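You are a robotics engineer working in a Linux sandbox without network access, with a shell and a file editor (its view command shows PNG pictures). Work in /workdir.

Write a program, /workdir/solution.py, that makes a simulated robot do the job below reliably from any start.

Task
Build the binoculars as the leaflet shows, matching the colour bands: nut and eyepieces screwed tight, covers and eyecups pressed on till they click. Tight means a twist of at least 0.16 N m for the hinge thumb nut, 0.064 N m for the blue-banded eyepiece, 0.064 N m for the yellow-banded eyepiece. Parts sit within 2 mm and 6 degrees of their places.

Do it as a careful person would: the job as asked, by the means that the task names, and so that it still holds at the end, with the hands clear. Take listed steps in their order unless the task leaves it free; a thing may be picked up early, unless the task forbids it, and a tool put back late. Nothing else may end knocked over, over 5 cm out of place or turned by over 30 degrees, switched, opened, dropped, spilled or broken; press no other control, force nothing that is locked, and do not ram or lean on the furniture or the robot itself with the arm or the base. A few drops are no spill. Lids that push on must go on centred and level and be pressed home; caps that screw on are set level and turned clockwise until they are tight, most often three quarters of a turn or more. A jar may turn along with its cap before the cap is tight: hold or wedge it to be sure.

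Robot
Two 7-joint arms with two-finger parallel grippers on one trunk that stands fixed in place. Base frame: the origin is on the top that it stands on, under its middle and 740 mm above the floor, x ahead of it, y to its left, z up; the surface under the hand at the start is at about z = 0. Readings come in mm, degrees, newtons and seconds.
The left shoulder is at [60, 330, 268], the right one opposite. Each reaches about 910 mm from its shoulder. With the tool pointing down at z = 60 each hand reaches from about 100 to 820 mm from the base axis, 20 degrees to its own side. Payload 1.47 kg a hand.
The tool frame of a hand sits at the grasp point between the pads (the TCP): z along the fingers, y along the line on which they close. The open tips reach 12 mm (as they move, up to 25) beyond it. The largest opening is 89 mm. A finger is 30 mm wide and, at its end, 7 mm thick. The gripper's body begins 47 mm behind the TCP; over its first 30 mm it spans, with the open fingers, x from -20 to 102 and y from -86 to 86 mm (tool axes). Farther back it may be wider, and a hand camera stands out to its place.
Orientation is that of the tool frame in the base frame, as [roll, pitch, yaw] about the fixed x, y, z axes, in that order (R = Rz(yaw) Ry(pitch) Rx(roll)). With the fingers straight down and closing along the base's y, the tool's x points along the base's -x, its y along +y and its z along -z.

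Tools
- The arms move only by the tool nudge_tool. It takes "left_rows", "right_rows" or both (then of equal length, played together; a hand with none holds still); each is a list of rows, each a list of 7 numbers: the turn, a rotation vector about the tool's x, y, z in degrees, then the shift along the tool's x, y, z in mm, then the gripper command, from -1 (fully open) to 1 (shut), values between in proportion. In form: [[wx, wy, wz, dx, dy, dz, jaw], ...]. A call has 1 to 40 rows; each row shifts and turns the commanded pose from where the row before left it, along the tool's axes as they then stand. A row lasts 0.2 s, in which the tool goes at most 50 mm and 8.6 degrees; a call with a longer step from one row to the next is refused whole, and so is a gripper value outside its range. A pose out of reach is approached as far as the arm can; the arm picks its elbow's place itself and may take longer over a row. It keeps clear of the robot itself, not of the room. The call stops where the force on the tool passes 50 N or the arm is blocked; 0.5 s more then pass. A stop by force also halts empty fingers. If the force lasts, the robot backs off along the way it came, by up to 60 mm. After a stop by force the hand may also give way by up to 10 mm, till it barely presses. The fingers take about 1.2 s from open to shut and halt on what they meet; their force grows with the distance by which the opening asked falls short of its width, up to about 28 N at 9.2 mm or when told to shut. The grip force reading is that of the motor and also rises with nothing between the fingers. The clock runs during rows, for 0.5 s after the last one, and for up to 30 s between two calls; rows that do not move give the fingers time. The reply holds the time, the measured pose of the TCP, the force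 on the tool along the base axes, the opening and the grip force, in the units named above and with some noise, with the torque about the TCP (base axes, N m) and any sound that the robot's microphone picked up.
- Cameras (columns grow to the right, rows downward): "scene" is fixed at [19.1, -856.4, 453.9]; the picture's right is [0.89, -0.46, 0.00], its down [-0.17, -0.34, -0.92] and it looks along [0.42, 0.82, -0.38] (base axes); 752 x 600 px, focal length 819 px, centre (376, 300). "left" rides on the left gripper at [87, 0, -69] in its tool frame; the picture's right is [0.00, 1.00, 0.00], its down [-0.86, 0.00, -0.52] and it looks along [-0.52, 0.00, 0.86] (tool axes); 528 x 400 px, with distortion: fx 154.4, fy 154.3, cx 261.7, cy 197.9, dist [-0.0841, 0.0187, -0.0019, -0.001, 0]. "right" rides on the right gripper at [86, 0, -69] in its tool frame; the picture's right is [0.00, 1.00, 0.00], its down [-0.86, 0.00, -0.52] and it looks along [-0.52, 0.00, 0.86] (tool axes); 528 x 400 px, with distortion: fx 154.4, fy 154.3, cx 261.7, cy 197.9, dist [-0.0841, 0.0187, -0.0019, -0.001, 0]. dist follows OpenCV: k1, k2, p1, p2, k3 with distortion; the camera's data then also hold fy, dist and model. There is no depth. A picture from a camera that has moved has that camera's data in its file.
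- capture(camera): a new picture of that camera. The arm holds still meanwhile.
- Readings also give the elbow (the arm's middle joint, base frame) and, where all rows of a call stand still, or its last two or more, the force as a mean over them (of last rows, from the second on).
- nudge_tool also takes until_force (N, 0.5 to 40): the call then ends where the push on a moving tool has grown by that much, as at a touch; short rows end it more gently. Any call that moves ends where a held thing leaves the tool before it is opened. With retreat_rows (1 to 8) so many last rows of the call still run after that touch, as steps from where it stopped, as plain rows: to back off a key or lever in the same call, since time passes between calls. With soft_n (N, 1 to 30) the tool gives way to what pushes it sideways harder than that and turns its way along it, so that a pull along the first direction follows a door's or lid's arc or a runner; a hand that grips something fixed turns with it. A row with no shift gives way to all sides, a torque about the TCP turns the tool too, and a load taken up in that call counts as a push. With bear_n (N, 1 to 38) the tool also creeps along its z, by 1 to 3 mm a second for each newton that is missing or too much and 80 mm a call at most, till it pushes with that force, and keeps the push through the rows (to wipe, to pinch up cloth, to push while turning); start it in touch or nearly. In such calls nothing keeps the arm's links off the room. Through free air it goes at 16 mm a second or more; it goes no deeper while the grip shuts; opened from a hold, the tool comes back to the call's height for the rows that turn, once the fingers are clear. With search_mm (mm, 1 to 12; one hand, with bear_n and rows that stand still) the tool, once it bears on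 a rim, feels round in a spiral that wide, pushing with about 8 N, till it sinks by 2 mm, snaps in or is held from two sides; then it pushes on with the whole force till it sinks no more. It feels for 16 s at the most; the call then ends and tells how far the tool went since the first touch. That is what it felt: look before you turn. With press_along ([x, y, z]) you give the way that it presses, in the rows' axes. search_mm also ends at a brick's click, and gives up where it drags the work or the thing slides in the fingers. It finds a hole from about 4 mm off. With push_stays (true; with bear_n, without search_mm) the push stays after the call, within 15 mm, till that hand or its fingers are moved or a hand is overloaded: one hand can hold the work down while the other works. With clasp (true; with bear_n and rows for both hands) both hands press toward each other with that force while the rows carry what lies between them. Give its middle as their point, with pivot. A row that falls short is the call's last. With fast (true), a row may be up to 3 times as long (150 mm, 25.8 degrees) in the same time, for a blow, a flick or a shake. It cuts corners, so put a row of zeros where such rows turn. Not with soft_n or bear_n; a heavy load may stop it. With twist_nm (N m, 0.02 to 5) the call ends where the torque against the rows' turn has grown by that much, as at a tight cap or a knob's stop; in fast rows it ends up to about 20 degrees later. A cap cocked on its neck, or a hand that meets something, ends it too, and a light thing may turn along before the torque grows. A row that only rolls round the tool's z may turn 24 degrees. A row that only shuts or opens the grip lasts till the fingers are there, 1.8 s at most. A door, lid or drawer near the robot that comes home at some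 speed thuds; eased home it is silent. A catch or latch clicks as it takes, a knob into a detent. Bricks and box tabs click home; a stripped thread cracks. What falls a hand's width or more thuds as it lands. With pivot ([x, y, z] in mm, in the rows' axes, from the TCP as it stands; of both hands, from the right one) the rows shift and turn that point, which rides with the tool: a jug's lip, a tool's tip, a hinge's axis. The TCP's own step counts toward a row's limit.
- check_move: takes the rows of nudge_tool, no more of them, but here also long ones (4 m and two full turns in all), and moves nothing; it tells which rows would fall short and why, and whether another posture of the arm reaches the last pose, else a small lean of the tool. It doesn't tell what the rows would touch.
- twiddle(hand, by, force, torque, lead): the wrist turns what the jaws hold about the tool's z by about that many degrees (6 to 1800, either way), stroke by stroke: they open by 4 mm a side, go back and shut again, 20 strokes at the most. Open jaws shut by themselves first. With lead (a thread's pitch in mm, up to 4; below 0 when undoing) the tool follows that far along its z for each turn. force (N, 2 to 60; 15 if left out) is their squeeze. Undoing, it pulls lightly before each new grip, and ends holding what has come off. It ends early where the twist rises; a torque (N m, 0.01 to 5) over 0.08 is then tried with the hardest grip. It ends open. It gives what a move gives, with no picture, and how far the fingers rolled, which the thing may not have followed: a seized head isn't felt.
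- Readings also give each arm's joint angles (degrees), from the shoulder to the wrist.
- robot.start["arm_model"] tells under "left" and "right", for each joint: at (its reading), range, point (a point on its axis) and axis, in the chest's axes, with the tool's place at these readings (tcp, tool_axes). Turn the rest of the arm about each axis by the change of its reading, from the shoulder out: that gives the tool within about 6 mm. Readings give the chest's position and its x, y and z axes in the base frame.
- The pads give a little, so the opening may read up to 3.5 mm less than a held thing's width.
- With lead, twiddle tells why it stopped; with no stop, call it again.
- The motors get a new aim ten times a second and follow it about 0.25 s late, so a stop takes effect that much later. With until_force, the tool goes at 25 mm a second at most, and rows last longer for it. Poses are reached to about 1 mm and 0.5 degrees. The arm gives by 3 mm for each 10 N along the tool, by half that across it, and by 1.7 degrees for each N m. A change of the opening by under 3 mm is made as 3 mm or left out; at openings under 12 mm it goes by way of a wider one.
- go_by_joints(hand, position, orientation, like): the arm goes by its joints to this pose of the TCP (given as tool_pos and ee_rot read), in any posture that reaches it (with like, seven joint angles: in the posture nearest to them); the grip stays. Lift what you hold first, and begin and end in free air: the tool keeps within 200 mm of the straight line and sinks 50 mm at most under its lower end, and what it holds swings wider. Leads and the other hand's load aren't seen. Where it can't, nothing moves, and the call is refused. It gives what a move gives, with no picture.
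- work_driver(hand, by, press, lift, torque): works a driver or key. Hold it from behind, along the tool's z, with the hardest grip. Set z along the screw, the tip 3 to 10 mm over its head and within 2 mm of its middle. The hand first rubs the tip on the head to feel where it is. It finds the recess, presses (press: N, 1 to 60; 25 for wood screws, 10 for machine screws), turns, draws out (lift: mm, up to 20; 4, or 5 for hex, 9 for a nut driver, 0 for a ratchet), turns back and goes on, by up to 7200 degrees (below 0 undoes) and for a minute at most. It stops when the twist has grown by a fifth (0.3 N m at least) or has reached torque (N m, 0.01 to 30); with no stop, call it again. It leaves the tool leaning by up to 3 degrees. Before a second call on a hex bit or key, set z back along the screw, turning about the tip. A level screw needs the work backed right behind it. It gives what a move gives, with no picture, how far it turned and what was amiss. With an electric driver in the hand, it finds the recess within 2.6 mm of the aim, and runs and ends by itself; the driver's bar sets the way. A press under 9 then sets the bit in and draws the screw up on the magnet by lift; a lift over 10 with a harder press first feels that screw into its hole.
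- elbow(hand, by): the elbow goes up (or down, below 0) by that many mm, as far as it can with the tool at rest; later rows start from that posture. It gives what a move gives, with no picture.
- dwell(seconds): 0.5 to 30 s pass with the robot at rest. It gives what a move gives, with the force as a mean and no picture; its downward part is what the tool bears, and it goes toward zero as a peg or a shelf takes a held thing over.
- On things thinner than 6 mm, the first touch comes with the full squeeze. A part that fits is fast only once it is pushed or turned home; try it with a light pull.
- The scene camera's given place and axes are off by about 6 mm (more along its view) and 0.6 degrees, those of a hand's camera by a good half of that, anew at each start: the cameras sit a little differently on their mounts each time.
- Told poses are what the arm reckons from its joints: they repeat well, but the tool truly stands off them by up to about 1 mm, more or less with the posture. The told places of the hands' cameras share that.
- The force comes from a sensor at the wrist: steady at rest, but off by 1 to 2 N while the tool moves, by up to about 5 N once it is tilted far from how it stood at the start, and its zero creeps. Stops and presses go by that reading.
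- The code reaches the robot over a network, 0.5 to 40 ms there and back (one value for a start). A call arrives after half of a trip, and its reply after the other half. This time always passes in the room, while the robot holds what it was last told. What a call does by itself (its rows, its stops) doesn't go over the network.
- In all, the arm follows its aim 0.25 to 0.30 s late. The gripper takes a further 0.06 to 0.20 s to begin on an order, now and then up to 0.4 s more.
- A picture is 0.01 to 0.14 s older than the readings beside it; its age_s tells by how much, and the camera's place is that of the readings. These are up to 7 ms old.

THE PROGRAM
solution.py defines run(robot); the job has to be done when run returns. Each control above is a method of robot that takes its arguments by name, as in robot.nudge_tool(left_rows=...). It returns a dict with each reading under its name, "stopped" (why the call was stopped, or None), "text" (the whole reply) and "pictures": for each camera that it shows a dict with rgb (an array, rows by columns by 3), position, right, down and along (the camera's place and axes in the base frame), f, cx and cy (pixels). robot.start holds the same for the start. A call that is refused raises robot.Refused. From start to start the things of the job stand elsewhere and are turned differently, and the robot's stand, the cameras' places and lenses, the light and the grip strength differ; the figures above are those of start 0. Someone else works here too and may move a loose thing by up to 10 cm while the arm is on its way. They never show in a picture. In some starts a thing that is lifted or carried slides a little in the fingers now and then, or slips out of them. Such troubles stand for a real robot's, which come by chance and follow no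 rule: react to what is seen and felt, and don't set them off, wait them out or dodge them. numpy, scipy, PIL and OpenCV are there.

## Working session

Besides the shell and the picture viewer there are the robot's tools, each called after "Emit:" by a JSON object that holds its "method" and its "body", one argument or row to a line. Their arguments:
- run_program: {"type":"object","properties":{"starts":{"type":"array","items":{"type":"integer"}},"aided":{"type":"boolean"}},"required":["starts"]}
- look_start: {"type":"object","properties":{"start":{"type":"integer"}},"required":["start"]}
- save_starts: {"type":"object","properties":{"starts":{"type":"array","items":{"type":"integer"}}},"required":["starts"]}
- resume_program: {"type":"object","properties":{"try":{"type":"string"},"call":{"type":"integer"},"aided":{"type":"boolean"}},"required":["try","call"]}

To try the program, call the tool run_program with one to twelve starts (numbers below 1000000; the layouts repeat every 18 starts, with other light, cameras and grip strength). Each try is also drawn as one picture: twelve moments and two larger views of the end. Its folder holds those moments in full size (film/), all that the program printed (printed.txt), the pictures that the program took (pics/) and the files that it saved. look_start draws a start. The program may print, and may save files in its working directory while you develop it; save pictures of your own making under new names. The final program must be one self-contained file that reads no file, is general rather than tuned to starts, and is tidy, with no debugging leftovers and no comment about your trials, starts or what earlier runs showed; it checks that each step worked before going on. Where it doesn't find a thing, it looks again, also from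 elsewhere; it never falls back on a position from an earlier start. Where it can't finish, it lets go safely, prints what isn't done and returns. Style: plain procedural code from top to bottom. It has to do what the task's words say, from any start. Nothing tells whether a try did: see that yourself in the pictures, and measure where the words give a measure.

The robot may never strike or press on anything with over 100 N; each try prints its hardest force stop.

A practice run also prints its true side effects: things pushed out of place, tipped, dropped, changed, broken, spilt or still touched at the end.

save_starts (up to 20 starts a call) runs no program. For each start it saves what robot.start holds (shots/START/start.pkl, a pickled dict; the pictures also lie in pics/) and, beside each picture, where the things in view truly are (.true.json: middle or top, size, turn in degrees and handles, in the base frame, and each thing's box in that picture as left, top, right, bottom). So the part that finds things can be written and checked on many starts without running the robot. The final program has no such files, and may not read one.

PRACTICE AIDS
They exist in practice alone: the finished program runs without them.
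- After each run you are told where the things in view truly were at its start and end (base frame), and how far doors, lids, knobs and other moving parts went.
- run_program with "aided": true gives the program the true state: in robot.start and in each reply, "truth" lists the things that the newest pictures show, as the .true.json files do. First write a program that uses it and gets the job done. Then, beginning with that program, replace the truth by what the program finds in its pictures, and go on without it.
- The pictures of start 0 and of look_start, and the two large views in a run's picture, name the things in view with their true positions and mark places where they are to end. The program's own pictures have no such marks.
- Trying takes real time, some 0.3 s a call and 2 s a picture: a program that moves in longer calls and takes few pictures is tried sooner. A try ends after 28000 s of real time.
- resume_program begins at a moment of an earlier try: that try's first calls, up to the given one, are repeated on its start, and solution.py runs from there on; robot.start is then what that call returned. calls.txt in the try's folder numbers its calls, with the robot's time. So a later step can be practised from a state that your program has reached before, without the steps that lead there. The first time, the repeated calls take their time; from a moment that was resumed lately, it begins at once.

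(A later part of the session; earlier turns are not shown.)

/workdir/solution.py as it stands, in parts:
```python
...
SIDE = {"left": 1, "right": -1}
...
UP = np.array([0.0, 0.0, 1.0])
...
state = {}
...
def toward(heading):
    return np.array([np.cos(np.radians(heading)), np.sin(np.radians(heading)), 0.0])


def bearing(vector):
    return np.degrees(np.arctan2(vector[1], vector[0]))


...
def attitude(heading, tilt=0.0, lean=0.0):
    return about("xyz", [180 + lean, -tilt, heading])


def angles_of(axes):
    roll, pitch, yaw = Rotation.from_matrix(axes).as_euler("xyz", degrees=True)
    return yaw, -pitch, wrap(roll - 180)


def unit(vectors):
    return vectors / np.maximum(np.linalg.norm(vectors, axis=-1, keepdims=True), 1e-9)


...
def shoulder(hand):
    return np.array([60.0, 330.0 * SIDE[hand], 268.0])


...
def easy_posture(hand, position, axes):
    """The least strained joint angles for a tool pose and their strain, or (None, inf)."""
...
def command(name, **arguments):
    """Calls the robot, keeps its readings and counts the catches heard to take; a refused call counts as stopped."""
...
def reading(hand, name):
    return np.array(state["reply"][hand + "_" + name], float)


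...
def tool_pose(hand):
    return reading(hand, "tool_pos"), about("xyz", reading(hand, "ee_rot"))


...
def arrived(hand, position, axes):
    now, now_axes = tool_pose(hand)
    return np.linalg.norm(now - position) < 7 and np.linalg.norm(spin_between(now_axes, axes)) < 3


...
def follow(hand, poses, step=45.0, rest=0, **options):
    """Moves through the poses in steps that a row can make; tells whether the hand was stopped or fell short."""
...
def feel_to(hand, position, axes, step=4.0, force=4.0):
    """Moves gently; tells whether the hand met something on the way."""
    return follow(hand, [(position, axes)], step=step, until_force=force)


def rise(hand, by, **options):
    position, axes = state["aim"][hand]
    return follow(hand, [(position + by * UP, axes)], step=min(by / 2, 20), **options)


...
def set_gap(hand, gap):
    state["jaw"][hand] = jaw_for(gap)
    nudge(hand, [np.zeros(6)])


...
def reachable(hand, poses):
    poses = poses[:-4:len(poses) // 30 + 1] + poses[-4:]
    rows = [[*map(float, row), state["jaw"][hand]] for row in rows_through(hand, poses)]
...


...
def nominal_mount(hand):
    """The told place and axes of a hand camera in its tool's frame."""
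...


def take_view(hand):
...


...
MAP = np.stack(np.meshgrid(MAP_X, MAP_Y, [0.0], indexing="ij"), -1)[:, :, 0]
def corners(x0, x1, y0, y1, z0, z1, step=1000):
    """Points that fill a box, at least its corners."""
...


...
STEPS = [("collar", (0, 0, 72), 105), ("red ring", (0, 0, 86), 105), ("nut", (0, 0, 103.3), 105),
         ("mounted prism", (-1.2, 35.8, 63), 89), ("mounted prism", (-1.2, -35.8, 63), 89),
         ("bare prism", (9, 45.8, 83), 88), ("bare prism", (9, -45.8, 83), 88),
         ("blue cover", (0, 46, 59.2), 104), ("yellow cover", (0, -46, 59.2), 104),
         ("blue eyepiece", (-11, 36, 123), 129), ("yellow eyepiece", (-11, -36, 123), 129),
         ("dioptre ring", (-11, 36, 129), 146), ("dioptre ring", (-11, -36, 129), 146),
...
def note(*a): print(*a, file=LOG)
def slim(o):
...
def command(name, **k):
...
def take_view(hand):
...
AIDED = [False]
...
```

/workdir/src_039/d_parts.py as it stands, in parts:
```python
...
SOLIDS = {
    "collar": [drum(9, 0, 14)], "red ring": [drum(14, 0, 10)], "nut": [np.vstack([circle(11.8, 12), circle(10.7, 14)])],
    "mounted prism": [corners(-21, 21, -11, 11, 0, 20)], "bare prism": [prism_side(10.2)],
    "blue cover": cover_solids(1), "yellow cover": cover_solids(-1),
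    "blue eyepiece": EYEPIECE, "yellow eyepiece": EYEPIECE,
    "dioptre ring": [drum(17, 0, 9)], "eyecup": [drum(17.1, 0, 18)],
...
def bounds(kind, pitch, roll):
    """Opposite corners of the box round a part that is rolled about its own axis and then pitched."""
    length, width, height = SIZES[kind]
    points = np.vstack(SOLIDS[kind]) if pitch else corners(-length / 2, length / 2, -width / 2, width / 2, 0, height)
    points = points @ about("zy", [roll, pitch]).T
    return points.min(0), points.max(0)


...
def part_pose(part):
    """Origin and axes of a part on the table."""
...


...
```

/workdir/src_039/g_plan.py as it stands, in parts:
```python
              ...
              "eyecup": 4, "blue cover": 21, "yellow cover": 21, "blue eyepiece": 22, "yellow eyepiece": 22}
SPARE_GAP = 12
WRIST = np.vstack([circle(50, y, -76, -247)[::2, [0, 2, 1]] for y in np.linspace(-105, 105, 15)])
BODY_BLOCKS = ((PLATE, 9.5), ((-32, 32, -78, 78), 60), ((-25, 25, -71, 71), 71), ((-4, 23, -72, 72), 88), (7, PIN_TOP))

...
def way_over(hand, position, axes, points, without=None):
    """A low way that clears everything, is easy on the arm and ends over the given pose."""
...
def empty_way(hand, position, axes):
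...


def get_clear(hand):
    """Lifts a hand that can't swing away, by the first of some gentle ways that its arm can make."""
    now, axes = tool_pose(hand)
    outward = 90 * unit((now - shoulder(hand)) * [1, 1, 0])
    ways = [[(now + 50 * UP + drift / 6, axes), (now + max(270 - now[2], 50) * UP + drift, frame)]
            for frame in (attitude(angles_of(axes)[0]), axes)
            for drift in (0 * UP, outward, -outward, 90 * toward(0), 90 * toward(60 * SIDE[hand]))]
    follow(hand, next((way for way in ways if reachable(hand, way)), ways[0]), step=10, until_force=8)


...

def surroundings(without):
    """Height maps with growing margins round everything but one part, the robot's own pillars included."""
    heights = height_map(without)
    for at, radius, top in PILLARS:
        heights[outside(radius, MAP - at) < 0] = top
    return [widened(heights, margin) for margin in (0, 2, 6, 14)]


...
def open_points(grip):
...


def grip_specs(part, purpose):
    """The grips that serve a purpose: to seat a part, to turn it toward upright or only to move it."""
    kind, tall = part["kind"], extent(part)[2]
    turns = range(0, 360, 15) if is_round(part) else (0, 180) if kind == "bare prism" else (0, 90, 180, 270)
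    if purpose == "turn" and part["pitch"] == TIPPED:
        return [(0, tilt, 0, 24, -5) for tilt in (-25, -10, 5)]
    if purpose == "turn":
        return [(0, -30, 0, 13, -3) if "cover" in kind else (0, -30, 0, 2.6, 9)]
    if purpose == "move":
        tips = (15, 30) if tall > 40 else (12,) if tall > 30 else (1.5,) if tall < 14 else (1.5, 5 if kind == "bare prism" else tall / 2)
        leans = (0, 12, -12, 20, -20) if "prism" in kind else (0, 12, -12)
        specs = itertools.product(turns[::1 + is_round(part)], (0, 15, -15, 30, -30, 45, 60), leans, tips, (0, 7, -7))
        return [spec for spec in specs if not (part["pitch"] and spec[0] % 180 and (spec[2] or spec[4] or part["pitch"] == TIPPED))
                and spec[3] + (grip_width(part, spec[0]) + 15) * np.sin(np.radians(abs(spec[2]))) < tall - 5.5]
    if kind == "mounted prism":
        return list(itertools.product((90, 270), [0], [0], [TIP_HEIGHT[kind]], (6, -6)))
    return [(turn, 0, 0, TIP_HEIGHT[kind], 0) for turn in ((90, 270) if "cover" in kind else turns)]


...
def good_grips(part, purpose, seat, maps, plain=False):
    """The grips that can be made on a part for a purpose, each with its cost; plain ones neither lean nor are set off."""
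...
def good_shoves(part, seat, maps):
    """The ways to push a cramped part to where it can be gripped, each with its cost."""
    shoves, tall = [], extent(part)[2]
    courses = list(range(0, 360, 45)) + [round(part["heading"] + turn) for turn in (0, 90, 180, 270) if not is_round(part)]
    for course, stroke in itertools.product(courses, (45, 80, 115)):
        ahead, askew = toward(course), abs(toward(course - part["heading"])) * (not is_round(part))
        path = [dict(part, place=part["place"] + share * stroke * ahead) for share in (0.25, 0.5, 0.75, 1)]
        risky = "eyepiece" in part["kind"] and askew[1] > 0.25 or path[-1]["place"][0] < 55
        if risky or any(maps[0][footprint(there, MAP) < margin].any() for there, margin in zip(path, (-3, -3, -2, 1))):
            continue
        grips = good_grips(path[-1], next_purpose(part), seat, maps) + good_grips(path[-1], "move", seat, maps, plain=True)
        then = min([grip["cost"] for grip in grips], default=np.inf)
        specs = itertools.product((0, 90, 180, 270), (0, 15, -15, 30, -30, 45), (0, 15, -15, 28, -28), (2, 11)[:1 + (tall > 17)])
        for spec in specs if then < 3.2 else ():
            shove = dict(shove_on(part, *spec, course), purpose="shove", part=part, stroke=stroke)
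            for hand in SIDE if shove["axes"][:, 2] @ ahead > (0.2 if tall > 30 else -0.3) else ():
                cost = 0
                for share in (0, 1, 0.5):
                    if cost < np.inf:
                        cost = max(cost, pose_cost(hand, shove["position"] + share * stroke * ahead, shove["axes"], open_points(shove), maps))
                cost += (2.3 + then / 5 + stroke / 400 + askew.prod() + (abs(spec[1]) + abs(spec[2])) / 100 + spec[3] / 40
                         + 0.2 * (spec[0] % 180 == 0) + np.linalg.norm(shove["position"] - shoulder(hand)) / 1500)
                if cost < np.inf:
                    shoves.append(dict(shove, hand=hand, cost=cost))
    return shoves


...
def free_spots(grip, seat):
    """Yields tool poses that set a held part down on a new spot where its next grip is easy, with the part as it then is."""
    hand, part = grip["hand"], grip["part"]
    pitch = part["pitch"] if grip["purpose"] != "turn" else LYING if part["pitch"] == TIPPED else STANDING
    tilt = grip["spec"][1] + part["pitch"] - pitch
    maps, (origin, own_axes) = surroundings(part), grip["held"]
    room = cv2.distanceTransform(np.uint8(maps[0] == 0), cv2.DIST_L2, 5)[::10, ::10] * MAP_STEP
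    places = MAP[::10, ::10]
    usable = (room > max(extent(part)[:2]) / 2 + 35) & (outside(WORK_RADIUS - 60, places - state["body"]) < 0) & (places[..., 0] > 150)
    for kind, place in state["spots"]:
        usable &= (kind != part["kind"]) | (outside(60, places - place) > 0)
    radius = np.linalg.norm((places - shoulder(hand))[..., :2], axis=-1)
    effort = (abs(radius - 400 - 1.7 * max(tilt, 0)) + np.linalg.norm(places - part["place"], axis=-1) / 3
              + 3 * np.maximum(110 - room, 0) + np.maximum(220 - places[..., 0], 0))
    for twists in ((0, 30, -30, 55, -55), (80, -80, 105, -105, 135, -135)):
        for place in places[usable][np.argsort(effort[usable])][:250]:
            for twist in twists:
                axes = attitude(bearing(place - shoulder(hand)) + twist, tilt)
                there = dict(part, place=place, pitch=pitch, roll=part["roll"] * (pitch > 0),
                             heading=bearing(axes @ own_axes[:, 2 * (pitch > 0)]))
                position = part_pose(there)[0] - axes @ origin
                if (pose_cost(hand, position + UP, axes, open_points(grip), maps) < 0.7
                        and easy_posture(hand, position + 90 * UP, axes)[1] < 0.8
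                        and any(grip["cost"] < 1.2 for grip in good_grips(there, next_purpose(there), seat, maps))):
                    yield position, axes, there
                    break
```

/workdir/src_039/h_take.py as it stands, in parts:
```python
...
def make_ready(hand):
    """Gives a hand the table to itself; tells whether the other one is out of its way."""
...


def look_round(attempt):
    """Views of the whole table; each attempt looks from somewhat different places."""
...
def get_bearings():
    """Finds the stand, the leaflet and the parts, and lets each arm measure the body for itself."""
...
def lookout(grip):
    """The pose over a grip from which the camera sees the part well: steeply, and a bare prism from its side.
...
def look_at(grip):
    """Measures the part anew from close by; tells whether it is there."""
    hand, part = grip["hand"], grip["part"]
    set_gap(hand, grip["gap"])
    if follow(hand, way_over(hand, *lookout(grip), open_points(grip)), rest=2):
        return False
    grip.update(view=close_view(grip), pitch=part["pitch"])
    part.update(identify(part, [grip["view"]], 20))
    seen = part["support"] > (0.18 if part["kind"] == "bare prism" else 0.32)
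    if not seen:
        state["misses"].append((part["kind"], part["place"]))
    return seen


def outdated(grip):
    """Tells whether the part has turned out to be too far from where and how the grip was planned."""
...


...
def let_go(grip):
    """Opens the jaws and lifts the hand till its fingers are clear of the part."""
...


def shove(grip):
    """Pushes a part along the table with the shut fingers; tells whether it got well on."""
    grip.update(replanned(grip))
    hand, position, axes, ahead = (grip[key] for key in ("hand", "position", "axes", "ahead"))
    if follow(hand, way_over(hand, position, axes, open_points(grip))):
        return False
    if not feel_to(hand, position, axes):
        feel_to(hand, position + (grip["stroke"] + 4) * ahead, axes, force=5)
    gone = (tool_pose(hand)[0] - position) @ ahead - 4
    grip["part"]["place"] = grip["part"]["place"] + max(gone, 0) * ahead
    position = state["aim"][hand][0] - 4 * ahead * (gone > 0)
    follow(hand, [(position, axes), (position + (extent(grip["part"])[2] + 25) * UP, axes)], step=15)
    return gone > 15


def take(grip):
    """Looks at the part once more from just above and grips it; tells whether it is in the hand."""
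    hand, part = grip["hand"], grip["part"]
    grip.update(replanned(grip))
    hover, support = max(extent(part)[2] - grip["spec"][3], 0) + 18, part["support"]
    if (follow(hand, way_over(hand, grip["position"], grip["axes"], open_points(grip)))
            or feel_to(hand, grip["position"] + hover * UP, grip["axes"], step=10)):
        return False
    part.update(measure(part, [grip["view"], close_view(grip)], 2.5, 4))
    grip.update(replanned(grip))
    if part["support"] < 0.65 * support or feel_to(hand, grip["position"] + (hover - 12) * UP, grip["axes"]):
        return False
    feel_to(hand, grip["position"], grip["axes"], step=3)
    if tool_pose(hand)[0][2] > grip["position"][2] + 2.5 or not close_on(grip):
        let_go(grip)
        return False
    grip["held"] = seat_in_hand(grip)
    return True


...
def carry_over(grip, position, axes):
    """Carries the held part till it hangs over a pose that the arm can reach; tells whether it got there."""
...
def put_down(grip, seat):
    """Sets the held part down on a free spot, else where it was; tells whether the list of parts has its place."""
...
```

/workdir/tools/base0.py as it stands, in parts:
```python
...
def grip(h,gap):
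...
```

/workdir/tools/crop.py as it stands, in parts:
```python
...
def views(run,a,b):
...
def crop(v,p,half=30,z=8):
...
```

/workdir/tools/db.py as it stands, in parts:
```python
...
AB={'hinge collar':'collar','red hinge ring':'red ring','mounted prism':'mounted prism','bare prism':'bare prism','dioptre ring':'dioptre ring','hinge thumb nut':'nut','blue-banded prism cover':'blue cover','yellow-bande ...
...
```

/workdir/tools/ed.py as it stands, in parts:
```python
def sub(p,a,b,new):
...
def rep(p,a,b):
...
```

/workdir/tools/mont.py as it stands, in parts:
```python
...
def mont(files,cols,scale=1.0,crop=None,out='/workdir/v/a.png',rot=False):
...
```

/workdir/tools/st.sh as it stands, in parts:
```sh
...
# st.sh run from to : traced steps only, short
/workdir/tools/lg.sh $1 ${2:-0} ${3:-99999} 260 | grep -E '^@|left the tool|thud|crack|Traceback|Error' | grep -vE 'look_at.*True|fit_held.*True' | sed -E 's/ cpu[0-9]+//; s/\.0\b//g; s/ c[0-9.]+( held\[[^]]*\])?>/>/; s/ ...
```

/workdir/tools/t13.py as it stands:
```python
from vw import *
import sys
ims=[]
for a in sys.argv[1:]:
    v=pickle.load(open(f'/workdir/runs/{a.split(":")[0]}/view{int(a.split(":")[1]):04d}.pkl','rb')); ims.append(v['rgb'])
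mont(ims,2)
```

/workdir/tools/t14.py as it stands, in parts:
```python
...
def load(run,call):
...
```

```bash
cd /workdir; cat > /tmp/e1.py <<'E'
import sys; sys.path.insert(0,'/workdir/tools')
from ed import *
rep('src/g_plan.py','SPARE_GAP = 12\n','SPARE_GAP = 12\nREST_HEIGHT = 330\n')
sub('src/g_plan.py','def get_clear(hand):','def surroundings(without):','''def fly(hand, way, rest=0):
    """Follows a way, and feels on to its end if the hand falls a little short; tells whether it got there."""
    return not follow(hand, way, rest=rest) or np.linalg.norm(tool_pose(hand)[0] - way[-1][0]) < 35 and not feel_to(hand, *way[-1])


def get_clear(hand):
    """Lifts a hand high over everything, by the first of some gentle ways that its arm can make."""
    now, axes = tool_pose(hand)
    outward = 90 * unit((now - shoulder(hand)) * [1, 1, 0])
    ways = [[(now + 50 * UP + drift / 6, axes), (now + max(REST_HEIGHT - now[2], 50) * UP + drift, frame)]
            for frame in (attitude(angles_of(axes)[0]), axes)
            for drift in (0 * UP, outward, -outward, 90 * toward(0), 90 * toward(60 * SIDE[hand]))]
    follow(hand, next((way for way in ways if reachable(hand, way)), ways[0]), step=10, until_force=8)


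def rest_pose(hand, side):
    """A high pose to one side of the shoulder, in which the arm can change its posture with the hand all but still."""
    return shoulder(hand) * [1, 1, 0] + 470 * toward(60 * side) + REST_HEIGHT * UP, attitude(60 * side)


def go_to_rest(hand, side):
    if arrived(hand, *rest_pose(hand, side)):
        return True
    way = empty_way(hand, *rest_pose(hand, side))
    return reachable(hand, way) and not follow(hand, way)


def park(hand, tuck):
    """Takes a hand to its side of the table, its shoulder turned back by an angle; tells whether it is out of the way.

    An arm that is wound up too far for that unwinds in the rest pose on its other side.
    """
    for attempt in range(4):
        side = next((side for side in (SIDE[hand], -SIDE[hand]) if go_to_rest(hand, side)), 0)
        if not side:
            get_clear(hand)
            if attempt == 0 or tool_pose(hand)[0][2] < REST_HEIGHT - 20:
                continue
            side = 1 if tool_pose(hand)[0][1] > shoulder(hand)[1] else -1
        position, axes = rest_pose(hand, side)
        posture = easy_posture(hand, position, axes)[0] + np.array([-1, 0, 1, 0, 0, 0, 0]) * tuck * (side == SIDE[hand])
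        if abs(reading(hand, "joint angles") - posture).max() > 25:
            command("go_by_joints", hand=hand, position=position.tolist(), orientation=[180, 0, 60 * side], like=posture.tolist())
            state["aim"][hand] = tool_pose(hand)
        if side == SIDE[hand] and abs(reading(hand, "joint angles") - posture).max() <= 25:
            break
    return tool_pose(hand)[0][1] * SIDE[hand] > 500


''')
rep('src/g_plan.py','''        return [(0, -30, 0, 13, -3) if "cover" in kind else (0, -30, 0, 2.6, 9)]''',
 '''        return [(0, -30, 0, 13, -3) if "cover" in kind else (0, -30, 0, 2.6, 9) if "eyepiece" in kind else (0, -30, 0, 1.5, 6)]''')
rep('src/g_plan.py','''risky = "eyepiece" in part["kind"] and askew[1] > 0.25 or''','''risky = part["pitch"] and "cover" not in part["kind"] and askew[1] > 0.25 or''')
rep('src/g_plan.py','''                position = part_pose(there)[0] - axes @ origin
''','''                position = part_pose(there)[0] - axes @ origin
                position[2] = max(position[2], -(open_points(grip) @ axes[2]).min())
''')
rep('src/h_take.py','''    if follow(hand, way_over(hand, *lookout(grip), open_points(grip)), rest=2):''','''    if not fly(hand, way_over(hand, *lookout(grip), open_points(grip)), rest=2):''')
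rep('src/h_take.py','''    if follow(hand, way_over(hand, position, axes, open_points(grip))):''','''    if not fly(hand, way_over(hand, position, axes, open_points(grip))):''')
rep('src/h_take.py','''    if (follow(hand, way_over(hand, grip["position"], grip["axes"], open_points(grip)))''','''    if (not fly(hand, way_over(hand, grip["position"], grip["axes"], open_points(grip)))''')
rep('src/d_parts.py','''    points = np.vstack(SOLIDS[kind]) if pitch else corners(-length / 2, length / 2, -width / 2, width / 2, 0, height)
''','''    points = corners(-length / 2, length / 2, -width / 2, width / 2, 0, height)
    if pitch and "cover" in kind:
        points = np.vstack(SOLIDS[kind])
''')
E
python3 /tmp/e1.py; cat > tools/x_tumble.py <<'E'

def run(robot):
    AIDED[0] = False
    state.update(robot=robot, reply=robot.start, jaw=dict.fromkeys(SIDE, -1.0), mount_error=dict.fromkeys(SIDE, np.zeros(6)),
                 body=np.zeros(3), pin={}, parts=[], fitted=[], misses=[], spots=[], clicks=0, furniture=np.clip(2.4 * (MAP[..., 0] - 390), 140, 272))
    state.update(aim={hand: tool_pose(hand) for hand in SIDE}, mount={hand: nominal_mount(hand) for hand in SIDE})
    try:
        get_bearings(); rng = np.random.default_rng(int(sum(p['place'][0] for p in state['parts'])))
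        done = []; every = state['parts']
        for part in [p for p in every if not p['kind'].startswith(('blue', 'yellow'))]:
            kind = part['kind']; seat = np.array([s for k, s, _ in STEPS if k == kind][0], float); maps = surroundings(part)
            gs = sorted(good_grips(part, 'seat', seat, maps), key=lambda g: g['cost'])
            if not gs or gs[0]['cost'] > 2: continue
            g = gs[0]; hand = g['hand']; make_ready(hand)
            if not (look_at(g) and not outdated(g) and take(g)): continue
            spot = next(free_spots(g, seat), None)
            if spot is None: let_go(g); continue
            position, axes, there = spot; h = angles_of(axes)[0]
            tilt, lean = [(52, 0), (0, 50 * rng.choice([-1, 1]))][int(kind == 'bare prism' and rng.random() < 0.6)]
            ax = attitude(bearing(position - shoulder(hand)), tilt, lean); pos = there['place'] + (rng.uniform(45, 75) + 25 * (lean != 0)) * UP
            if not carry_over(g, pos, ax): put_down(g, seat); continue
            feel_to(hand, pos, ax, step=10); set_gap(hand, g['gap'] + 15); rise(hand, 60); part.update(there); done.append(part)
        note('SURVEY', CALLS[0]); views = look_round(1)
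        T = {}
        for f in sorted(__import__('glob').glob('view*.pkl'))[-14:]:
            for t in pickle.load(open(f, 'rb'))['truth'] or []: T[t['name'], tuple(t['centre'])] = t
        pickle.dump(slim({k: v for k, v in state.items() if k not in ('robot', 'reply', 'last')}), open(f'state{CALLS[0]:04d}.pk', 'wb'))
        for t in sorted(T.values(), key=lambda t: t['centre'][1]):
            if t['tilt'] > 20 and 'banded' not in t['name'] and t['centre'][2] > 0:
                print(t['name'], t['centre'], t['yaw'], t['tilt'], end='; ')
                c = np.array(t['centre']) * [1, 1, 0]; hand = 'left' if c[1] > 0 else 'right'; make_ready(hand); set_gap(hand, 40)
                for turn, tilt in ((-60, 0), (10, -30), (80, 0)):
                    ax = attitude(bearing(c - shoulder(hand)) + turn, tilt); way = empty_way(hand, c + 105 * UP, ax)
                    if reachable(hand, way): fly(hand, way, rest=2); tag = 'tumbled'; take_view(hand)
    except Exception:
        print(traceback.format_exc()[-900:])
E
./mk.sh; cat tools/x_tumble.py >> solution.py
```

```text
1693 solution.py
```

Emit:
{"method": "run_program", "body": {
  "starts": [360,361,362,364,365,366,369,370],
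  "aided": true
}}

```text
start 360: the program ran to its end; ended at 638 s after 307 calls; force stops 0; side effects: none; picture: runs/040_start360/film.png
truly, at the start (base frame, mm): hinge collar middle [410.0, 177.0, 7.0], turned 132.0 degrees; red hinge ring middle [388.0, -234.0, 5.0], turned -170.0 degrees; mounted prism middle [215.0, 195.0, 10.0], turned -47.0 degrees; bare prism middle [333.0, 180.0, 10.0], turned -53.0 degrees; dioptre ring middle [255.0, 339.0, 5.0], turned 156.0 degrees; mounted prism middle [393.0, -154.0, 10.0], turned 120.0 degrees; bare prism middle [404.0, -423.0, 10.0], turned -170.0 degrees; dioptre ring middle [410.0, -327.0, 5.0], turned -97.0 degrees; hinge thumb nut middle [112.0, -84.0, 7.0], turned -93.0 degrees; blue-banded prism cover middle [407.0, 16.0, 29.0], turned -116.0 degrees; blue-banded eyepiece middle [334.0, -171.0, 12.0], turned 135.0 degrees; rubber eyecup middle [108.0, 204.0, 9.0], turned -23.0 degrees; yellow-banded prism cover middle [277.0, -363.0, 29.0], turned 39.0 degrees; yellow-banded eyepiece middle [182.0, -222.0, 12.0], turned -157.0 degrees; rubber eyecup middle [429.0, -89.0, 9.0], turned 156.0 degrees; binocular body middle [316.0, -50.0, 57.0], turned -90.0 degrees
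truly, at the end (base frame, mm): hinge collar middle [408.0, 303.0, 9.0], turned 27.0 degrees; red hinge ring middle [550.0, -343.0, 5.0], turned -103.0 degrees; mounted prism middle [205.0, 192.0, 11.0], turned -16.0 degrees; bare prism middle [283.0, 193.0, 10.0], turned 60.0 degrees; dioptre ring middle [247.0, 335.0, 5.0], turned 4.0 degrees; mounted prism middle [393.0, -154.0, 10.0], turned 120.0 degrees; bare prism middle [470.0, -483.0, 10.0], turned 141.0 degrees; dioptre ring middle [435.0, -275.0, 5.0], turned -145.0 degrees; hinge thumb nut middle [167.0, -104.0, 7.0], turned 120.0 degrees; blue-banded prism cover middle [407.0, 16.0, 29.0], turned -116.0 degrees; blue-banded eyepiece middle [334.0, -171.0, 12.0], turned 135.0 degrees; rubber eyecup middle [169.0, 91.0, 9.0], turned -125.0 degrees; yellow-banded prism cover middle [277.0, -363.0, 29.0], turned 39.0 degrees; yellow-banded eyepiece middle [182.0, -222.0, 12.0], turned -157.0 degrees; rubber eyecup middle [464.0, -46.0, 9.0], turned 156.0 degrees; sealed swab pack middle [665.0, 350.0, 25.0], turned -82.0 degrees
mounted prism [205.0, 192.0, 11.0] -16.0 90; bare prism [283.0, 193.0, 10.0] 60.0 90; hinge collar [408.0, 303.0, 9.0] 27.0 90;

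start 361: the program ran to its end; ended at 537 s after 260 calls; force stops 0; side effects: none; picture: runs/040_start361/film.png
truly, at the start (base frame, mm): hinge collar middle [411.0, 106.0, 7.0], turned -173.0 degrees; red hinge ring middle [243.0, -137.0, 5.0], turned -106.0 degrees; mounted prism middle [230.0, 337.0, 10.0], turned 45.0 degrees; bare prism middle [339.0, 224.0, 10.0], turned 158.0 degrees; dioptre ring middle [451.0, 231.0, 5.0], turned 139.0 degrees; mounted prism middle [170.0, 33.0, 10.0], turned -142.0 degrees; bare prism middle [488.0, -194.0, 10.0], turned -122.0 degrees; dioptre ring middle [182.0, -310.0, 5.0], turned 130.0 degrees; hinge thumb nut middle [297.0, -175.0, 7.0], turned 153.0 degrees; blue-banded prism cover middle [449.0, 393.0, 29.0], turned 72.0 degrees; blue-banded eyepiece middle [232.0, 123.0, 12.0], turned 79.0 degrees; rubber eyecup middle [405.0, -119.0, 9.0], turned -32.0 degrees; yellow-banded prism cover middle [365.0, -356.0, 29.0], turned 43.0 degrees; yellow-banded eyepiece middle [174.0, -132.0, 12.0], turned -62.0 degrees; rubber eyecup middle [397.0, -37.0, 9.0], turned 160.0 degrees; binocular leaflet middle [601.0, 58.0, 133.0], turned -90.0 degrees
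truly, at the end (base frame, mm):

start 362: the program ran to its end; ended at 608 s after 302 calls; force stops 0; side effects: none; picture: runs/040_start362/film.png
truly, at the start (base frame, mm): hinge collar middle [498.0, 239.0, 7.0], turned 168.0 degrees; red hinge ring middle [434.0, -379.0, 5.0], turned -117.0 degrees; mounted prism middle [332.0, 194.0, 10.0], turned 56.0 degrees; bare prism middle [237.0, -65.0, 10.0], turned -145.0 degrees; dioptre ring middle [305.0, 93.0, 5.0], turned 4.0 degrees; mounted prism middle [217.0, -2.0, 10.0], turned -24.0 degrees; bare prism middle [453.0, -58.0, 10.0], turned -60.0 degrees; dioptre ring middle [308.0, -206.0, 5.0], turned 115.0 degrees; hinge thumb nut middle [374.0, -193.0, 7.0], turned -8.0 degrees; blue-banded prism cover middle [405.0, 63.0, 29.0], turned -146.0 degrees; blue-banded eyepiece middle [352.0, 285.0, 12.0], turned 83.0 degrees; rubber eyecup middle [199.0, 180.0, 9.0], turned -148.0 degrees; yellow-banded prism cover middle [223.0, -202.0, 29.0], turned -123.0 degrees; yellow-banded eyepiece middle [415.0, -149.0, 12.0], turned -6.0 degrees; rubber eyecup middle [265.0, -417.0, 9.0], turned -82.0 degrees; binocular body middle [316.0, -50.0, 57.0], turned -90.0 degrees
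truly, at the end (base frame, mm): hinge collar middle [442.0, 234.0, 9.0], turned 53.0 degrees; red hinge ring middle [469.0, -449.0, 5.0], turned -118.0 degrees; mounted prism middle [205.0, 48.0, 11.0], turned 159.0 degrees; bare prism middle [193.0, -74.0, 10.0], turned -78.0 degrees; dioptre ring middle [301.0, 160.0, 5.0], turned 14.0 degrees; mounted prism middle [466.0, 359.0, 11.0], turned 94.0 degrees; bare prism middle [453.0, -58.0, 10.0], turned -60.0 degrees; dioptre ring middle [449.0, 143.0, 5.0], turned 152.0 degrees; hinge thumb nut middle [374.0, -193.0, 7.0], turned -8.0 degrees; blue-banded prism cover middle [405.0, 63.0, 29.0], turned -146.0 degrees; blue-banded eyepiece middle [352.0, 285.0, 12.0], turned 83.0 degrees; rubber eyecup middle [189.0, 153.0, 9.0], turned -79.0 degrees; yellow-banded prism cover middle [223.0, -202.0, 29.0], turned -123.0 degrees; yellow-banded eyepiece middle [411.0, -205.0, 12.0], turned -111.0 degrees; rubber eyecup middle [265.0, -417.0, 9.0], turned -82.0 degrees; sealed swab pack middle [665.0, 350.0, 25.0], turned -82.0 degrees
bare prism [193.0, -74.0, 10.0] -78.0 90; mounted prism [205.0, 48.0, 11.0] 159.0 90; hinge collar [442.0, 234.0, 9.0] 53.0 90; mounted prism [466.0, 359.0, 11.0] 94.0 90;

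start 364: the program ran to its end; ended at 671 s after 315 calls; force stops 0; side effects: none; picture: runs/040_start364/film.png
truly, at the start (base frame, mm): hinge collar middle [217.0, -200.0, 7.0], turned 4.0 degrees; red hinge ring middle [405.0, -108.0, 5.0], turned -47.0 degrees; mounted prism middle [463.0, -37.0, 10.0], turned 5.0 degrees; bare prism middle [234.0, 309.0, 10.0], turned 17.0 degrees; dioptre ring middle [161.0, 273.0, 5.0], turned -77.0 degrees; mounted prism middle [149.0, -93.0, 10.0], turned -170.0 degrees; bare prism middle [503.0, -353.0, 10.0], turned 169.0 degrees; dioptre ring middle [238.0, -11.0, 5.0], turned 16.0 degrees; hinge thumb nut middle [234.0, -271.0, 7.0], turned -14.0 degrees; blue-banded prism cover middle [125.0, 93.0, 29.0], turned -156.0 degrees; blue-banded eyepiece middle [386.0, -187.0, 12.0], turned 15.0 degrees; rubber eyecup middle [224.0, 97.0, 9.0], turned 158.0 degrees; yellow-banded prism cover middle [412.0, -277.0, 29.0], turned 27.0 degrees; yellow-banded eyepiece middle [359.0, 121.0, 12.0], turned 90.0 degrees; rubber eyecup middle [327.0, -230.0, 9.0], turned -19.0 degrees; binocular leaflet middle [614.0, -25.0, 133.0], turned -94.0 degrees
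truly, at the end (base frame, mm): hinge collar middle [401.0, 221.0, 9.0], turned 113.0 degrees; red hinge ring middle [473.0, -470.0, 5.0], turned -118.0 degrees; mounted prism middle [463.0, -37.0, 10.0], turned 5.0 degrees; bare prism middle [300.0, 262.0, 10.0], turned 68.0 degrees; dioptre ring middle [161.0, 273.0, 5.0], turned -77.0 degrees; mounted prism middle [160.0, -134.0, 11.0], turned -168.0 degrees; bare prism middle [496.0, -431.0, 10.0], turned 174.0 degrees; dioptre ring middle [209.0, 36.0, 5.0], turned -137.0 degrees; hinge thumb nut middle [247.0, -285.0, 7.0], turned -109.0 degrees; blue-banded prism cover middle [125.0, 93.0, 29.0], turned -156.0 degrees; blue-banded eyepiece middle [386.0, -187.0, 12.0], turned 15.0 degrees; rubber eyecup middle [247.0, 170.0, 9.0], turned 59.0 degrees; yellow-banded prism cover middle [412.0, -277.0, 29.0], turned 27.0 degrees; yellow-banded eyepiece middle [359.0, 121.0, 12.0], turned 90.0 degrees; rubber eyecup middle [492.0, 297.0, 9.0], turned -43.0 degrees; binocular body middle [316.0, -50.0, 57.0], turned -90.0 degrees
bare prism [496.0, -431.0, 10.0] 174.0 180; mounted prism [160.0, -134.0, 11.0] -168.0 90; hinge collar [401.0, 221.0, 9.0] 113.0 90;

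start 365: the program ran to its end; ended at 672 s after 334 calls; force stops 0; side effects: none; picture: runs/040_start365/film.png
truly, at the start (base frame, mm): hinge collar middle [463.0, -106.0, 7.0], turned 105.0 degrees; red hinge ring middle [375.0, -472.0, 5.0], turned -104.0 degrees; mounted prism middle [523.0, 179.0, 10.0], turned -175.0 degrees; bare prism middle [461.0, -31.0, 10.0], turned 21.0 degrees; dioptre ring middle [408.0, 86.0, 5.0], turned -161.0 degrees; mounted prism middle [280.0, -288.0, 10.0], turned -170.0 degrees; bare prism middle [218.0, -143.0, 10.0], turned -13.0 degrees; dioptre ring middle [320.0, -418.0, 5.0], turned -72.0 degrees; hinge thumb nut middle [478.0, -191.0, 7.0], turned 28.0 degrees; blue-banded prism cover middle [299.0, 189.0, 29.0], turned -14.0 degrees; blue-banded eyepiece middle [407.0, -160.0, 12.0], turned -32.0 degrees; rubber eyecup middle [225.0, 23.0, 9.0], turned -92.0 degrees; yellow-banded prism cover middle [231.0, -428.0, 29.0], turned -141.0 degrees; yellow-banded eyepiece middle [454.0, 23.0, 12.0], turned 100.0 degrees; rubber eyecup middle [387.0, -363.0, 9.0], turned 30.0 degrees; binocular body middle [316.0, -100.0, 57.0], turned -90.0 degrees
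truly, at the end (base frame, mm): hinge collar middle [433.0, -410.0, 9.0], turned 93.0 degrees; red hinge ring middle [448.0, -513.0, 5.0], turned -171.0 degrees; mounted prism middle [527.0, 179.0, 11.0], turned 72.0 degrees; bare prism middle [461.0, -31.0, 10.0], turned 21.0 degrees; dioptre ring middle [429.0, 102.0, 5.0], turned 55.0 degrees; mounted prism middle [467.0, 300.0, 11.0], turned -95.0 degrees; bare prism middle [125.0, -109.0, 10.0], turned 103.0 degrees; dioptre ring middle [321.0, -581.0, 5.0], turned -99.0 degrees; hinge thumb nut middle [430.0, -237.0, 7.0], turned -71.0 degrees; blue-banded prism cover middle [299.0, 189.0, 29.0], turned -14.0 degrees; blue-banded eyepiece middle [407.0, -160.0, 12.0], turned -32.0 degrees; yellow-banded prism cover middle [231.0, -428.0, 29.0], turned -141.0 degrees; yellow-banded eyepiece middle [454.0, 23.0, 12.0], turned 100.0 degrees; rubber eyecup middle [401.0, -320.0, 9.0], turned 2.0 degrees; sealed swab pack middle [665.0, 300.0, 25.0], turned -82.0 degrees; binocular body middle [316.0, -100.0, 57.0], turned -90.0 degrees
hinge collar [433.0, -410.0, 9.0] 93.0 90; hinge thumb nut [430.0, -237.0, 7.0] -71.0 180; bare prism [125.0, -109.0, 10.0] 103.0 90; mounted prism [527.0, 179.0, 11.0] 72.0 90; mounted prism [467.0, 300.0, 11.0] -95.0 90;

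start 366: the program ran to its end; ended at 646 s after 295 calls; force stops 0; side effects: none; picture: runs/040_start366/film.png
truly, at the start (base frame, mm): hinge collar middle [408.0, 288.0, 7.0], turned -179.0 degrees; red hinge ring middle [455.0, -289.0, 5.0], turned -103.0 degrees; mounted prism middle [300.0, 325.0, 10.0], turned 154.0 degrees; bare prism middle [350.0, 247.0, 10.0], turned -68.0 degrees; dioptre ring middle [188.0, 60.0, 5.0], turned -89.0 degrees; mounted prism middle [373.0, -114.0, 10.0], turned -8.0 degrees; bare prism middle [276.0, -259.0, 10.0], turned -37.0 degrees; dioptre ring middle [391.0, -231.0, 5.0], turned 97.0 degrees; hinge thumb nut middle [425.0, -128.0, 7.0], turned 9.0 degrees; blue-banded prism cover middle [76.0, 176.0, 29.0], turned -98.0 degrees; blue-banded eyepiece middle [266.0, 196.0, 12.0], turned 86.0 degrees; rubber eyecup middle [377.0, 24.0, 9.0], turned -148.0 degrees; yellow-banded prism cover middle [193.0, -293.0, 29.0], turned 104.0 degrees; yellow-banded eyepiece middle [152.0, -65.0, 12.0], turned -119.0 degrees; rubber eyecup middle [85.0, -65.0, 9.0], turned -163.0 degrees; binocular body middle [266.0, 0.0, 57.0], turned -90.0 degrees
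truly, at the end (base frame, mm):

start 369: the program ran to its end; ended at 620 s after 287 calls; force stops 0; side effects: none; picture: runs/040_start369/film.png
truly, at the start (base frame, mm): hinge collar middle [397.0, -233.0, 7.0], turned 164.0 degrees; red hinge ring middle [195.0, -330.0, 5.0], turned -76.0 degrees; mounted prism middle [311.0, 97.0, 10.0], turned -167.0 degrees; bare prism middle [226.0, 92.0, 10.0], turned 89.0 degrees; dioptre ring middle [409.0, 165.0, 5.0], turned -35.0 degrees; mounted prism middle [179.0, -100.0, 10.0], turned -138.0 degrees; bare prism middle [110.0, -47.0, 10.0], turned -157.0 degrees; dioptre ring middle [490.0, -46.0, 5.0], turned -75.0 degrees; hinge thumb nut middle [251.0, -139.0, 7.0], turned 136.0 degrees; blue-banded prism cover middle [188.0, 274.0, 29.0], turned -149.0 degrees; blue-banded eyepiece middle [134.0, 131.0, 12.0], turned 170.0 degrees; rubber eyecup middle [473.0, 53.0, 9.0], turned 100.0 degrees; yellow-banded prism cover middle [482.0, -293.0, 29.0], turned 124.0 degrees; yellow-banded eyepiece middle [206.0, -234.0, 12.0], turned 31.0 degrees; rubber eyecup middle [407.0, -98.0, 9.0], turned -70.0 degrees; binocular body middle [316.0, -50.0, 57.0], turned -90.0 degrees
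truly, at the end (base frame, mm):

start 370: the program ran to its end; ended at 707 s after 319 calls; force stops 0; side effects: none; picture: runs/040_start370/film.png
truly, at the start (base frame, mm): hinge collar middle [355.0, 222.0, 7.0], turned 87.0 degrees; red hinge ring middle [397.0, -86.0, 5.0], turned -21.0 degrees; mounted prism middle [106.0, 55.0, 10.0], turned -98.0 degrees; bare prism middle [394.0, 314.0, 10.0], turned -155.0 degrees; dioptre ring middle [180.0, 250.0, 5.0], turned 123.0 degrees; mounted prism middle [277.0, -208.0, 10.0], turned -49.0 degrees; bare prism middle [493.0, -209.0, 10.0], turned 93.0 degrees; dioptre ring middle [247.0, -92.0, 5.0], turned 20.0 degrees; hinge thumb nut middle [135.0, -162.0, 7.0], turned -7.0 degrees; blue-banded prism cover middle [277.0, 114.0, 29.0], turned 100.0 degrees; blue-banded eyepiece middle [469.0, -89.0, 12.0], turned -20.0 degrees; rubber eyecup middle [472.0, -33.0, 9.0], turned -92.0 degrees; yellow-banded prism cover middle [395.0, -275.0, 29.0], turned 3.0 degrees; yellow-banded eyepiece middle [358.0, 75.0, 12.0], turned 147.0 degrees; rubber eyecup middle [427.0, 74.0, 9.0], turned -95.0 degrees; binocular body middle [316.0, -50.0, 57.0], turned -90.0 degrees
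truly, at the end (base frame, mm): hinge collar middle [206.0, 29.0, 9.0], turned 154.0 degrees; red hinge ring middle [471.0, -426.0, 5.0], turned -45.0 degrees; mounted prism middle [164.0, 106.0, 11.0], turned 166.0 degrees; dioptre ring middle [227.0, 292.0, 5.0], turned 102.0 degrees; mounted prism middle [161.0, -194.0, 11.0], turned 9.0 degrees; bare prism middle [493.0, -209.0, 10.0], turned 93.0 degrees; dioptre ring middle [394.0, 209.0, 5.0], turned 180.0 degrees; hinge thumb nut middle [173.0, -84.0, 7.0], turned 129.0 degrees; blue-banded prism cover middle [277.0, 114.0, 29.0], turned 100.0 degrees; blue-banded eyepiece middle [469.0, -89.0, 12.0], turned -20.0 degrees; rubber eyecup middle [451.0, -147.0, 9.0], turned -126.0 degrees; yellow-banded prism cover middle [395.0, -275.0, 29.0], turned 3.0 degrees; yellow-banded eyepiece middle [358.0, 75.0, 12.0], turned 147.0 degrees; rubber eyecup middle [491.0, 170.0, 9.0], turned -82.0 degrees; binocular body middle [316.0, -50.0, 57.0], turned -90.0 degrees; ribbed grip ring middle [355.0, -990.0, 13.0], turned -90.0 degrees
mounted prism [161.0, -194.0, 11.0] 9.0 90; hinge collar [206.0, 29.0, 9.0] 154.0 90; mounted prism [164.0, 106.0, 11.0] 166.0 90;
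```

```bash
cd /workdir/tools; for d in ../runs/040_start36[169]; do cat $d/printed.txt | cut -c1-400; echo; done; cat > tum.py <<'E'
from crop import *
def cases():
    out=[]
    for d in sorted(glob.glob('/workdir/runs/040_start*')):
        run=d.split('/')[-1]; V=views(run,0,9999); st=sorted(glob.glob(d+'/state*.pk'))[-1]; n=int(st[-7:-3])
        sv=[v for v in V if v['tag']=='view_from' and v['call']<=n][-14:]; T={}
        for v in sv:
            for t in v['truth'] or []:
                if t['name'] in AB: T[t['name'],tuple(t['centre'])]=t
        out.append((run,st,sv,[v for v in V if v['tag']=='tumbled'],list(T.values())))
    return out
if __name__=='__main__':
    rows={}
    for run,st,sv,cl,T in cases():
        for t in T:
            if t['tilt']>20 and 'banded' not in t['name']:
                c=np.array(t['centre']); mine=[v for v in cl if np.linalg.norm(v['position'][:2]-c[:2])<8]
                if len(mine)==3: rows.setdefault((t['name'],t['tilt']),[]).append([crop(v,c,36,2) for v in mine]); 
                print(run,t['name'],c,t['yaw'],t['tilt'],t['size'],len(mine))
    ims=[]
    for k in sorted(rows):
        print(k,len(rows[k]))
        for r in rows[k][:3 if k[1]==90 else 1]: ims+=r
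    mont(ims,9)
E
python3 tum.py | tail -50 | grep -v 'collar \[\|mounted prism \['
```

```text
040_start360 bare prism [283. 193.  10.] 60.0 90 [42.0, 20.0, 20.0] 3
040_start362 bare prism [193. -74.  10.] -78.0 90 [42.0, 20.0, 20.0] 3
040_start364 bare prism [ 496. -431.   10.] 174.0 180 [42.0, 20.0, 20.0] 3
040_start365 bare prism [ 125. -109.   10.] 103.0 90 [42.0, 20.0, 20.0] 3
040_start365 hinge thumb nut [ 430. -237.    7.] -71.0 180 [24.0, 24.0, 14.0] 3
('bare prism', 90) 3
('bare prism', 180) 1
('hinge collar', 90) 5
('hinge thumb nut', 180) 1
('mounted prism', 90) 8
```

View /workdir/v/a.png

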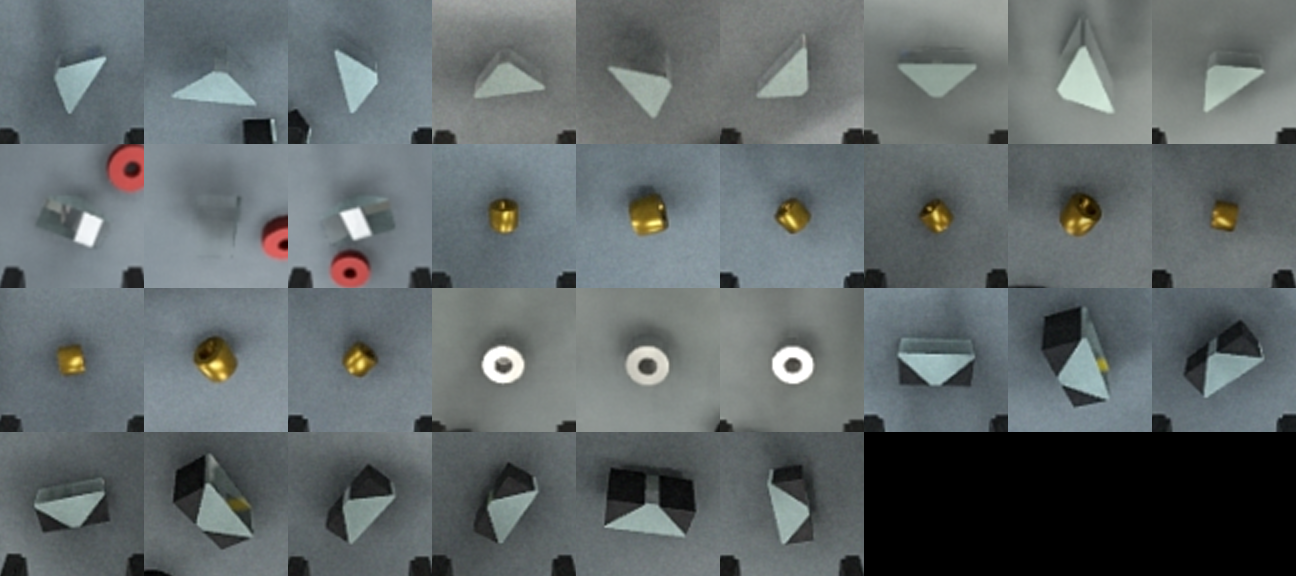

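```bash
cd /workdir; for s in 361 366 369; do tail -n 4 runs/040_start$s/log.txt | cut -c1-200; done; cd tools; python3 - <<'E'
from crop import *
ims=[]
for run in ('040_start360','040_start362','040_start365'):
    for v in views(run,60,330):
        if v['tag']=='take' and v['grip']['part']['kind'] in('mounted prism','bare prism','nut','collar') and len(ims)<9:
            ims.append(crop(v,v['grip']['part']['place']+[0,0,10],48,2))
mont(ims,5)
E
```

```text
      253 529s l nudge19 [301.5 436.7 225.9] [-9.8 -0.2  0.1] F [-0.1 -0.2 -0.7] M [0.05, -0.03, -0.02] gap 88.7 q [-58 -49  28 152  21  74 -55] 
      255 532s l nudge13 [311.5 141.3 225.7] [0.3 0.2 0.1] F [ 0.   0.4 -0.6] M [-0.04, 0.0, -0.03] gap 88.7 q [-32 -58  52 142  42  84  -3] 
      257 534s l nudge7 [195.4 122.1 225.7] [20. -0.  0.] F [-0.2 -0.1 -0.4] M [0.03, -0.04, -0.03] gap 88.7 
      259 537s l nudge10 [182.8  45.5 226.4] [-29.9   0.2   0. ] F [ 0.   0.  -0.7] M [0.02, -0.01, -0.03] gap 88.7 q [ -9 -67  54 142  48  91  -9] 
      288 637s l nudge19 [300.9 437.  225.4] [-10.    0.1  -0.2] F [ 0.3  0.5 -0.5] M [-0.08, 0.04, 0.01] gap 88.8 q [-45 -45  18 153  13  71 -47] 
      290 641s l nudge13 [310.4 141.7 225.8] [-0.2  0.2 -0.1] F [ 0.3  0.4 -0.1] M [-0.07, 0.04, 0.01] gap 88.8 q [-22 -49  47 144  35  77   4] 
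      292 643s l nudge7 [196.1 121.9 225.8] [20.1 -0.2  0. ] F [ 0.4  0.4 -0.3] M [-0.06, 0.05, 0.01] gap 88.8 
      294 646s l nudge10 [182.2  45.5 226.7] [-30.1  -0.2   0.1] F [ 0.4  0.3 -0.3] M [-0.05, 0.05, 0.01] gap 88.8 q [ -1 -57  51 143  41  84  -2] 
      280 612s l nudge19 [302.4 437.1 225.7] [-10.2  -0.2  -0.3] F [-0.5 -0.7  0.2] M [0.11, -0.08, -0.01] gap 88.8 q [-54 -47  25 152  19  73 -52] 
      282 615s l nudge13 [309.9 142.2 226.2] [-0.1 -0.2 -0.1] F [-0.3 -0.7 -0.1] M [0.12, -0.04, 0.0] gap 88.8 q [-29 -55  51 143  40  82  -1] 
      284 617s l nudge7 [195.6 121.4 225.6] [19.8  0.1 -0.1] F [ 0.  -0.8  0.4] M [0.12, -0.01, -0.01] gap 88.8 
      286 620s l nudge10 [183.2  45.3 226.7] [-30.1   0.3  -0.1] F [-0.4 -0.7  0.3] M [0.12, -0.07, -0.01] gap 88.8 q [ -6 -63  53 142  46  88  -7] 
```

View /workdir/v/a.png

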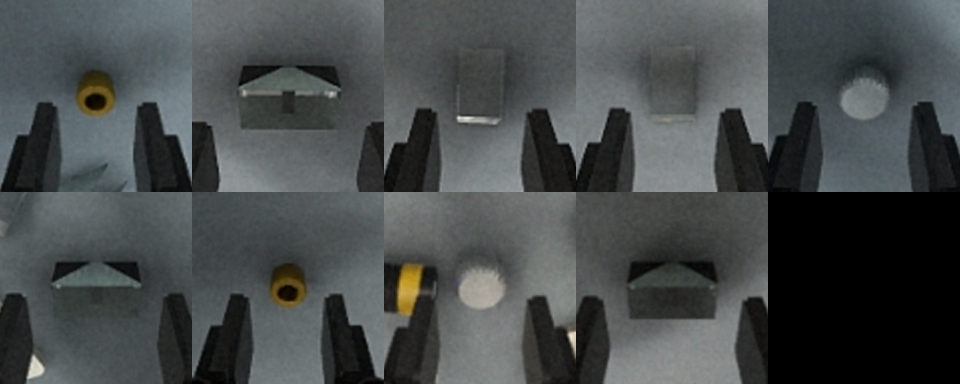

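```bash
cd /workdir/tools; python3 - <<'E'
from crop import *
for run in ('040_start361','040_start366','040_start369'):
    V=views(run,0,999); print(run,[(v['call'],len(v['truth'] or [])) for v in V][::4], len(V))
E
python3 t13.py 040_start361:258 040_start361:260; tail -n 3 ../runs/040_start361/calls.txt; cat ../runs/040_start361/printed.txt; ls ../runs/040_start361/pics | tail -3
```

```text
040_start361 [(6, 16), (14, 16), (27, 16), (35, 16), (46, 16), (58, 16), (85, 16), (125, 16), (160, 16), (196, 0), (234, 0), (242, 0), (254, 0)] 52
040_start366 [(6, 16), (14, 16), (27, 16), (35, 16), (45, 16), (57, 16), (85, 16), (122, 16), (159, 16), (204, 16), (229, 16), (264, 0), (272, 0), (285, 0), (293, 0)] 58
040_start369 [(6, 16), (14, 16), (27, 16), (35, 16), (46, 16), (58, 16), (85, 16), (125, 0), (163, 0), (200, 0), (236, 0), (260, 0), (268, 0), (281, 0)] 56
258 534.4 s capture
259 537.0 s nudge_tool
260 537.0 s capture
294_left.png
296_left.json
296_left.png
```

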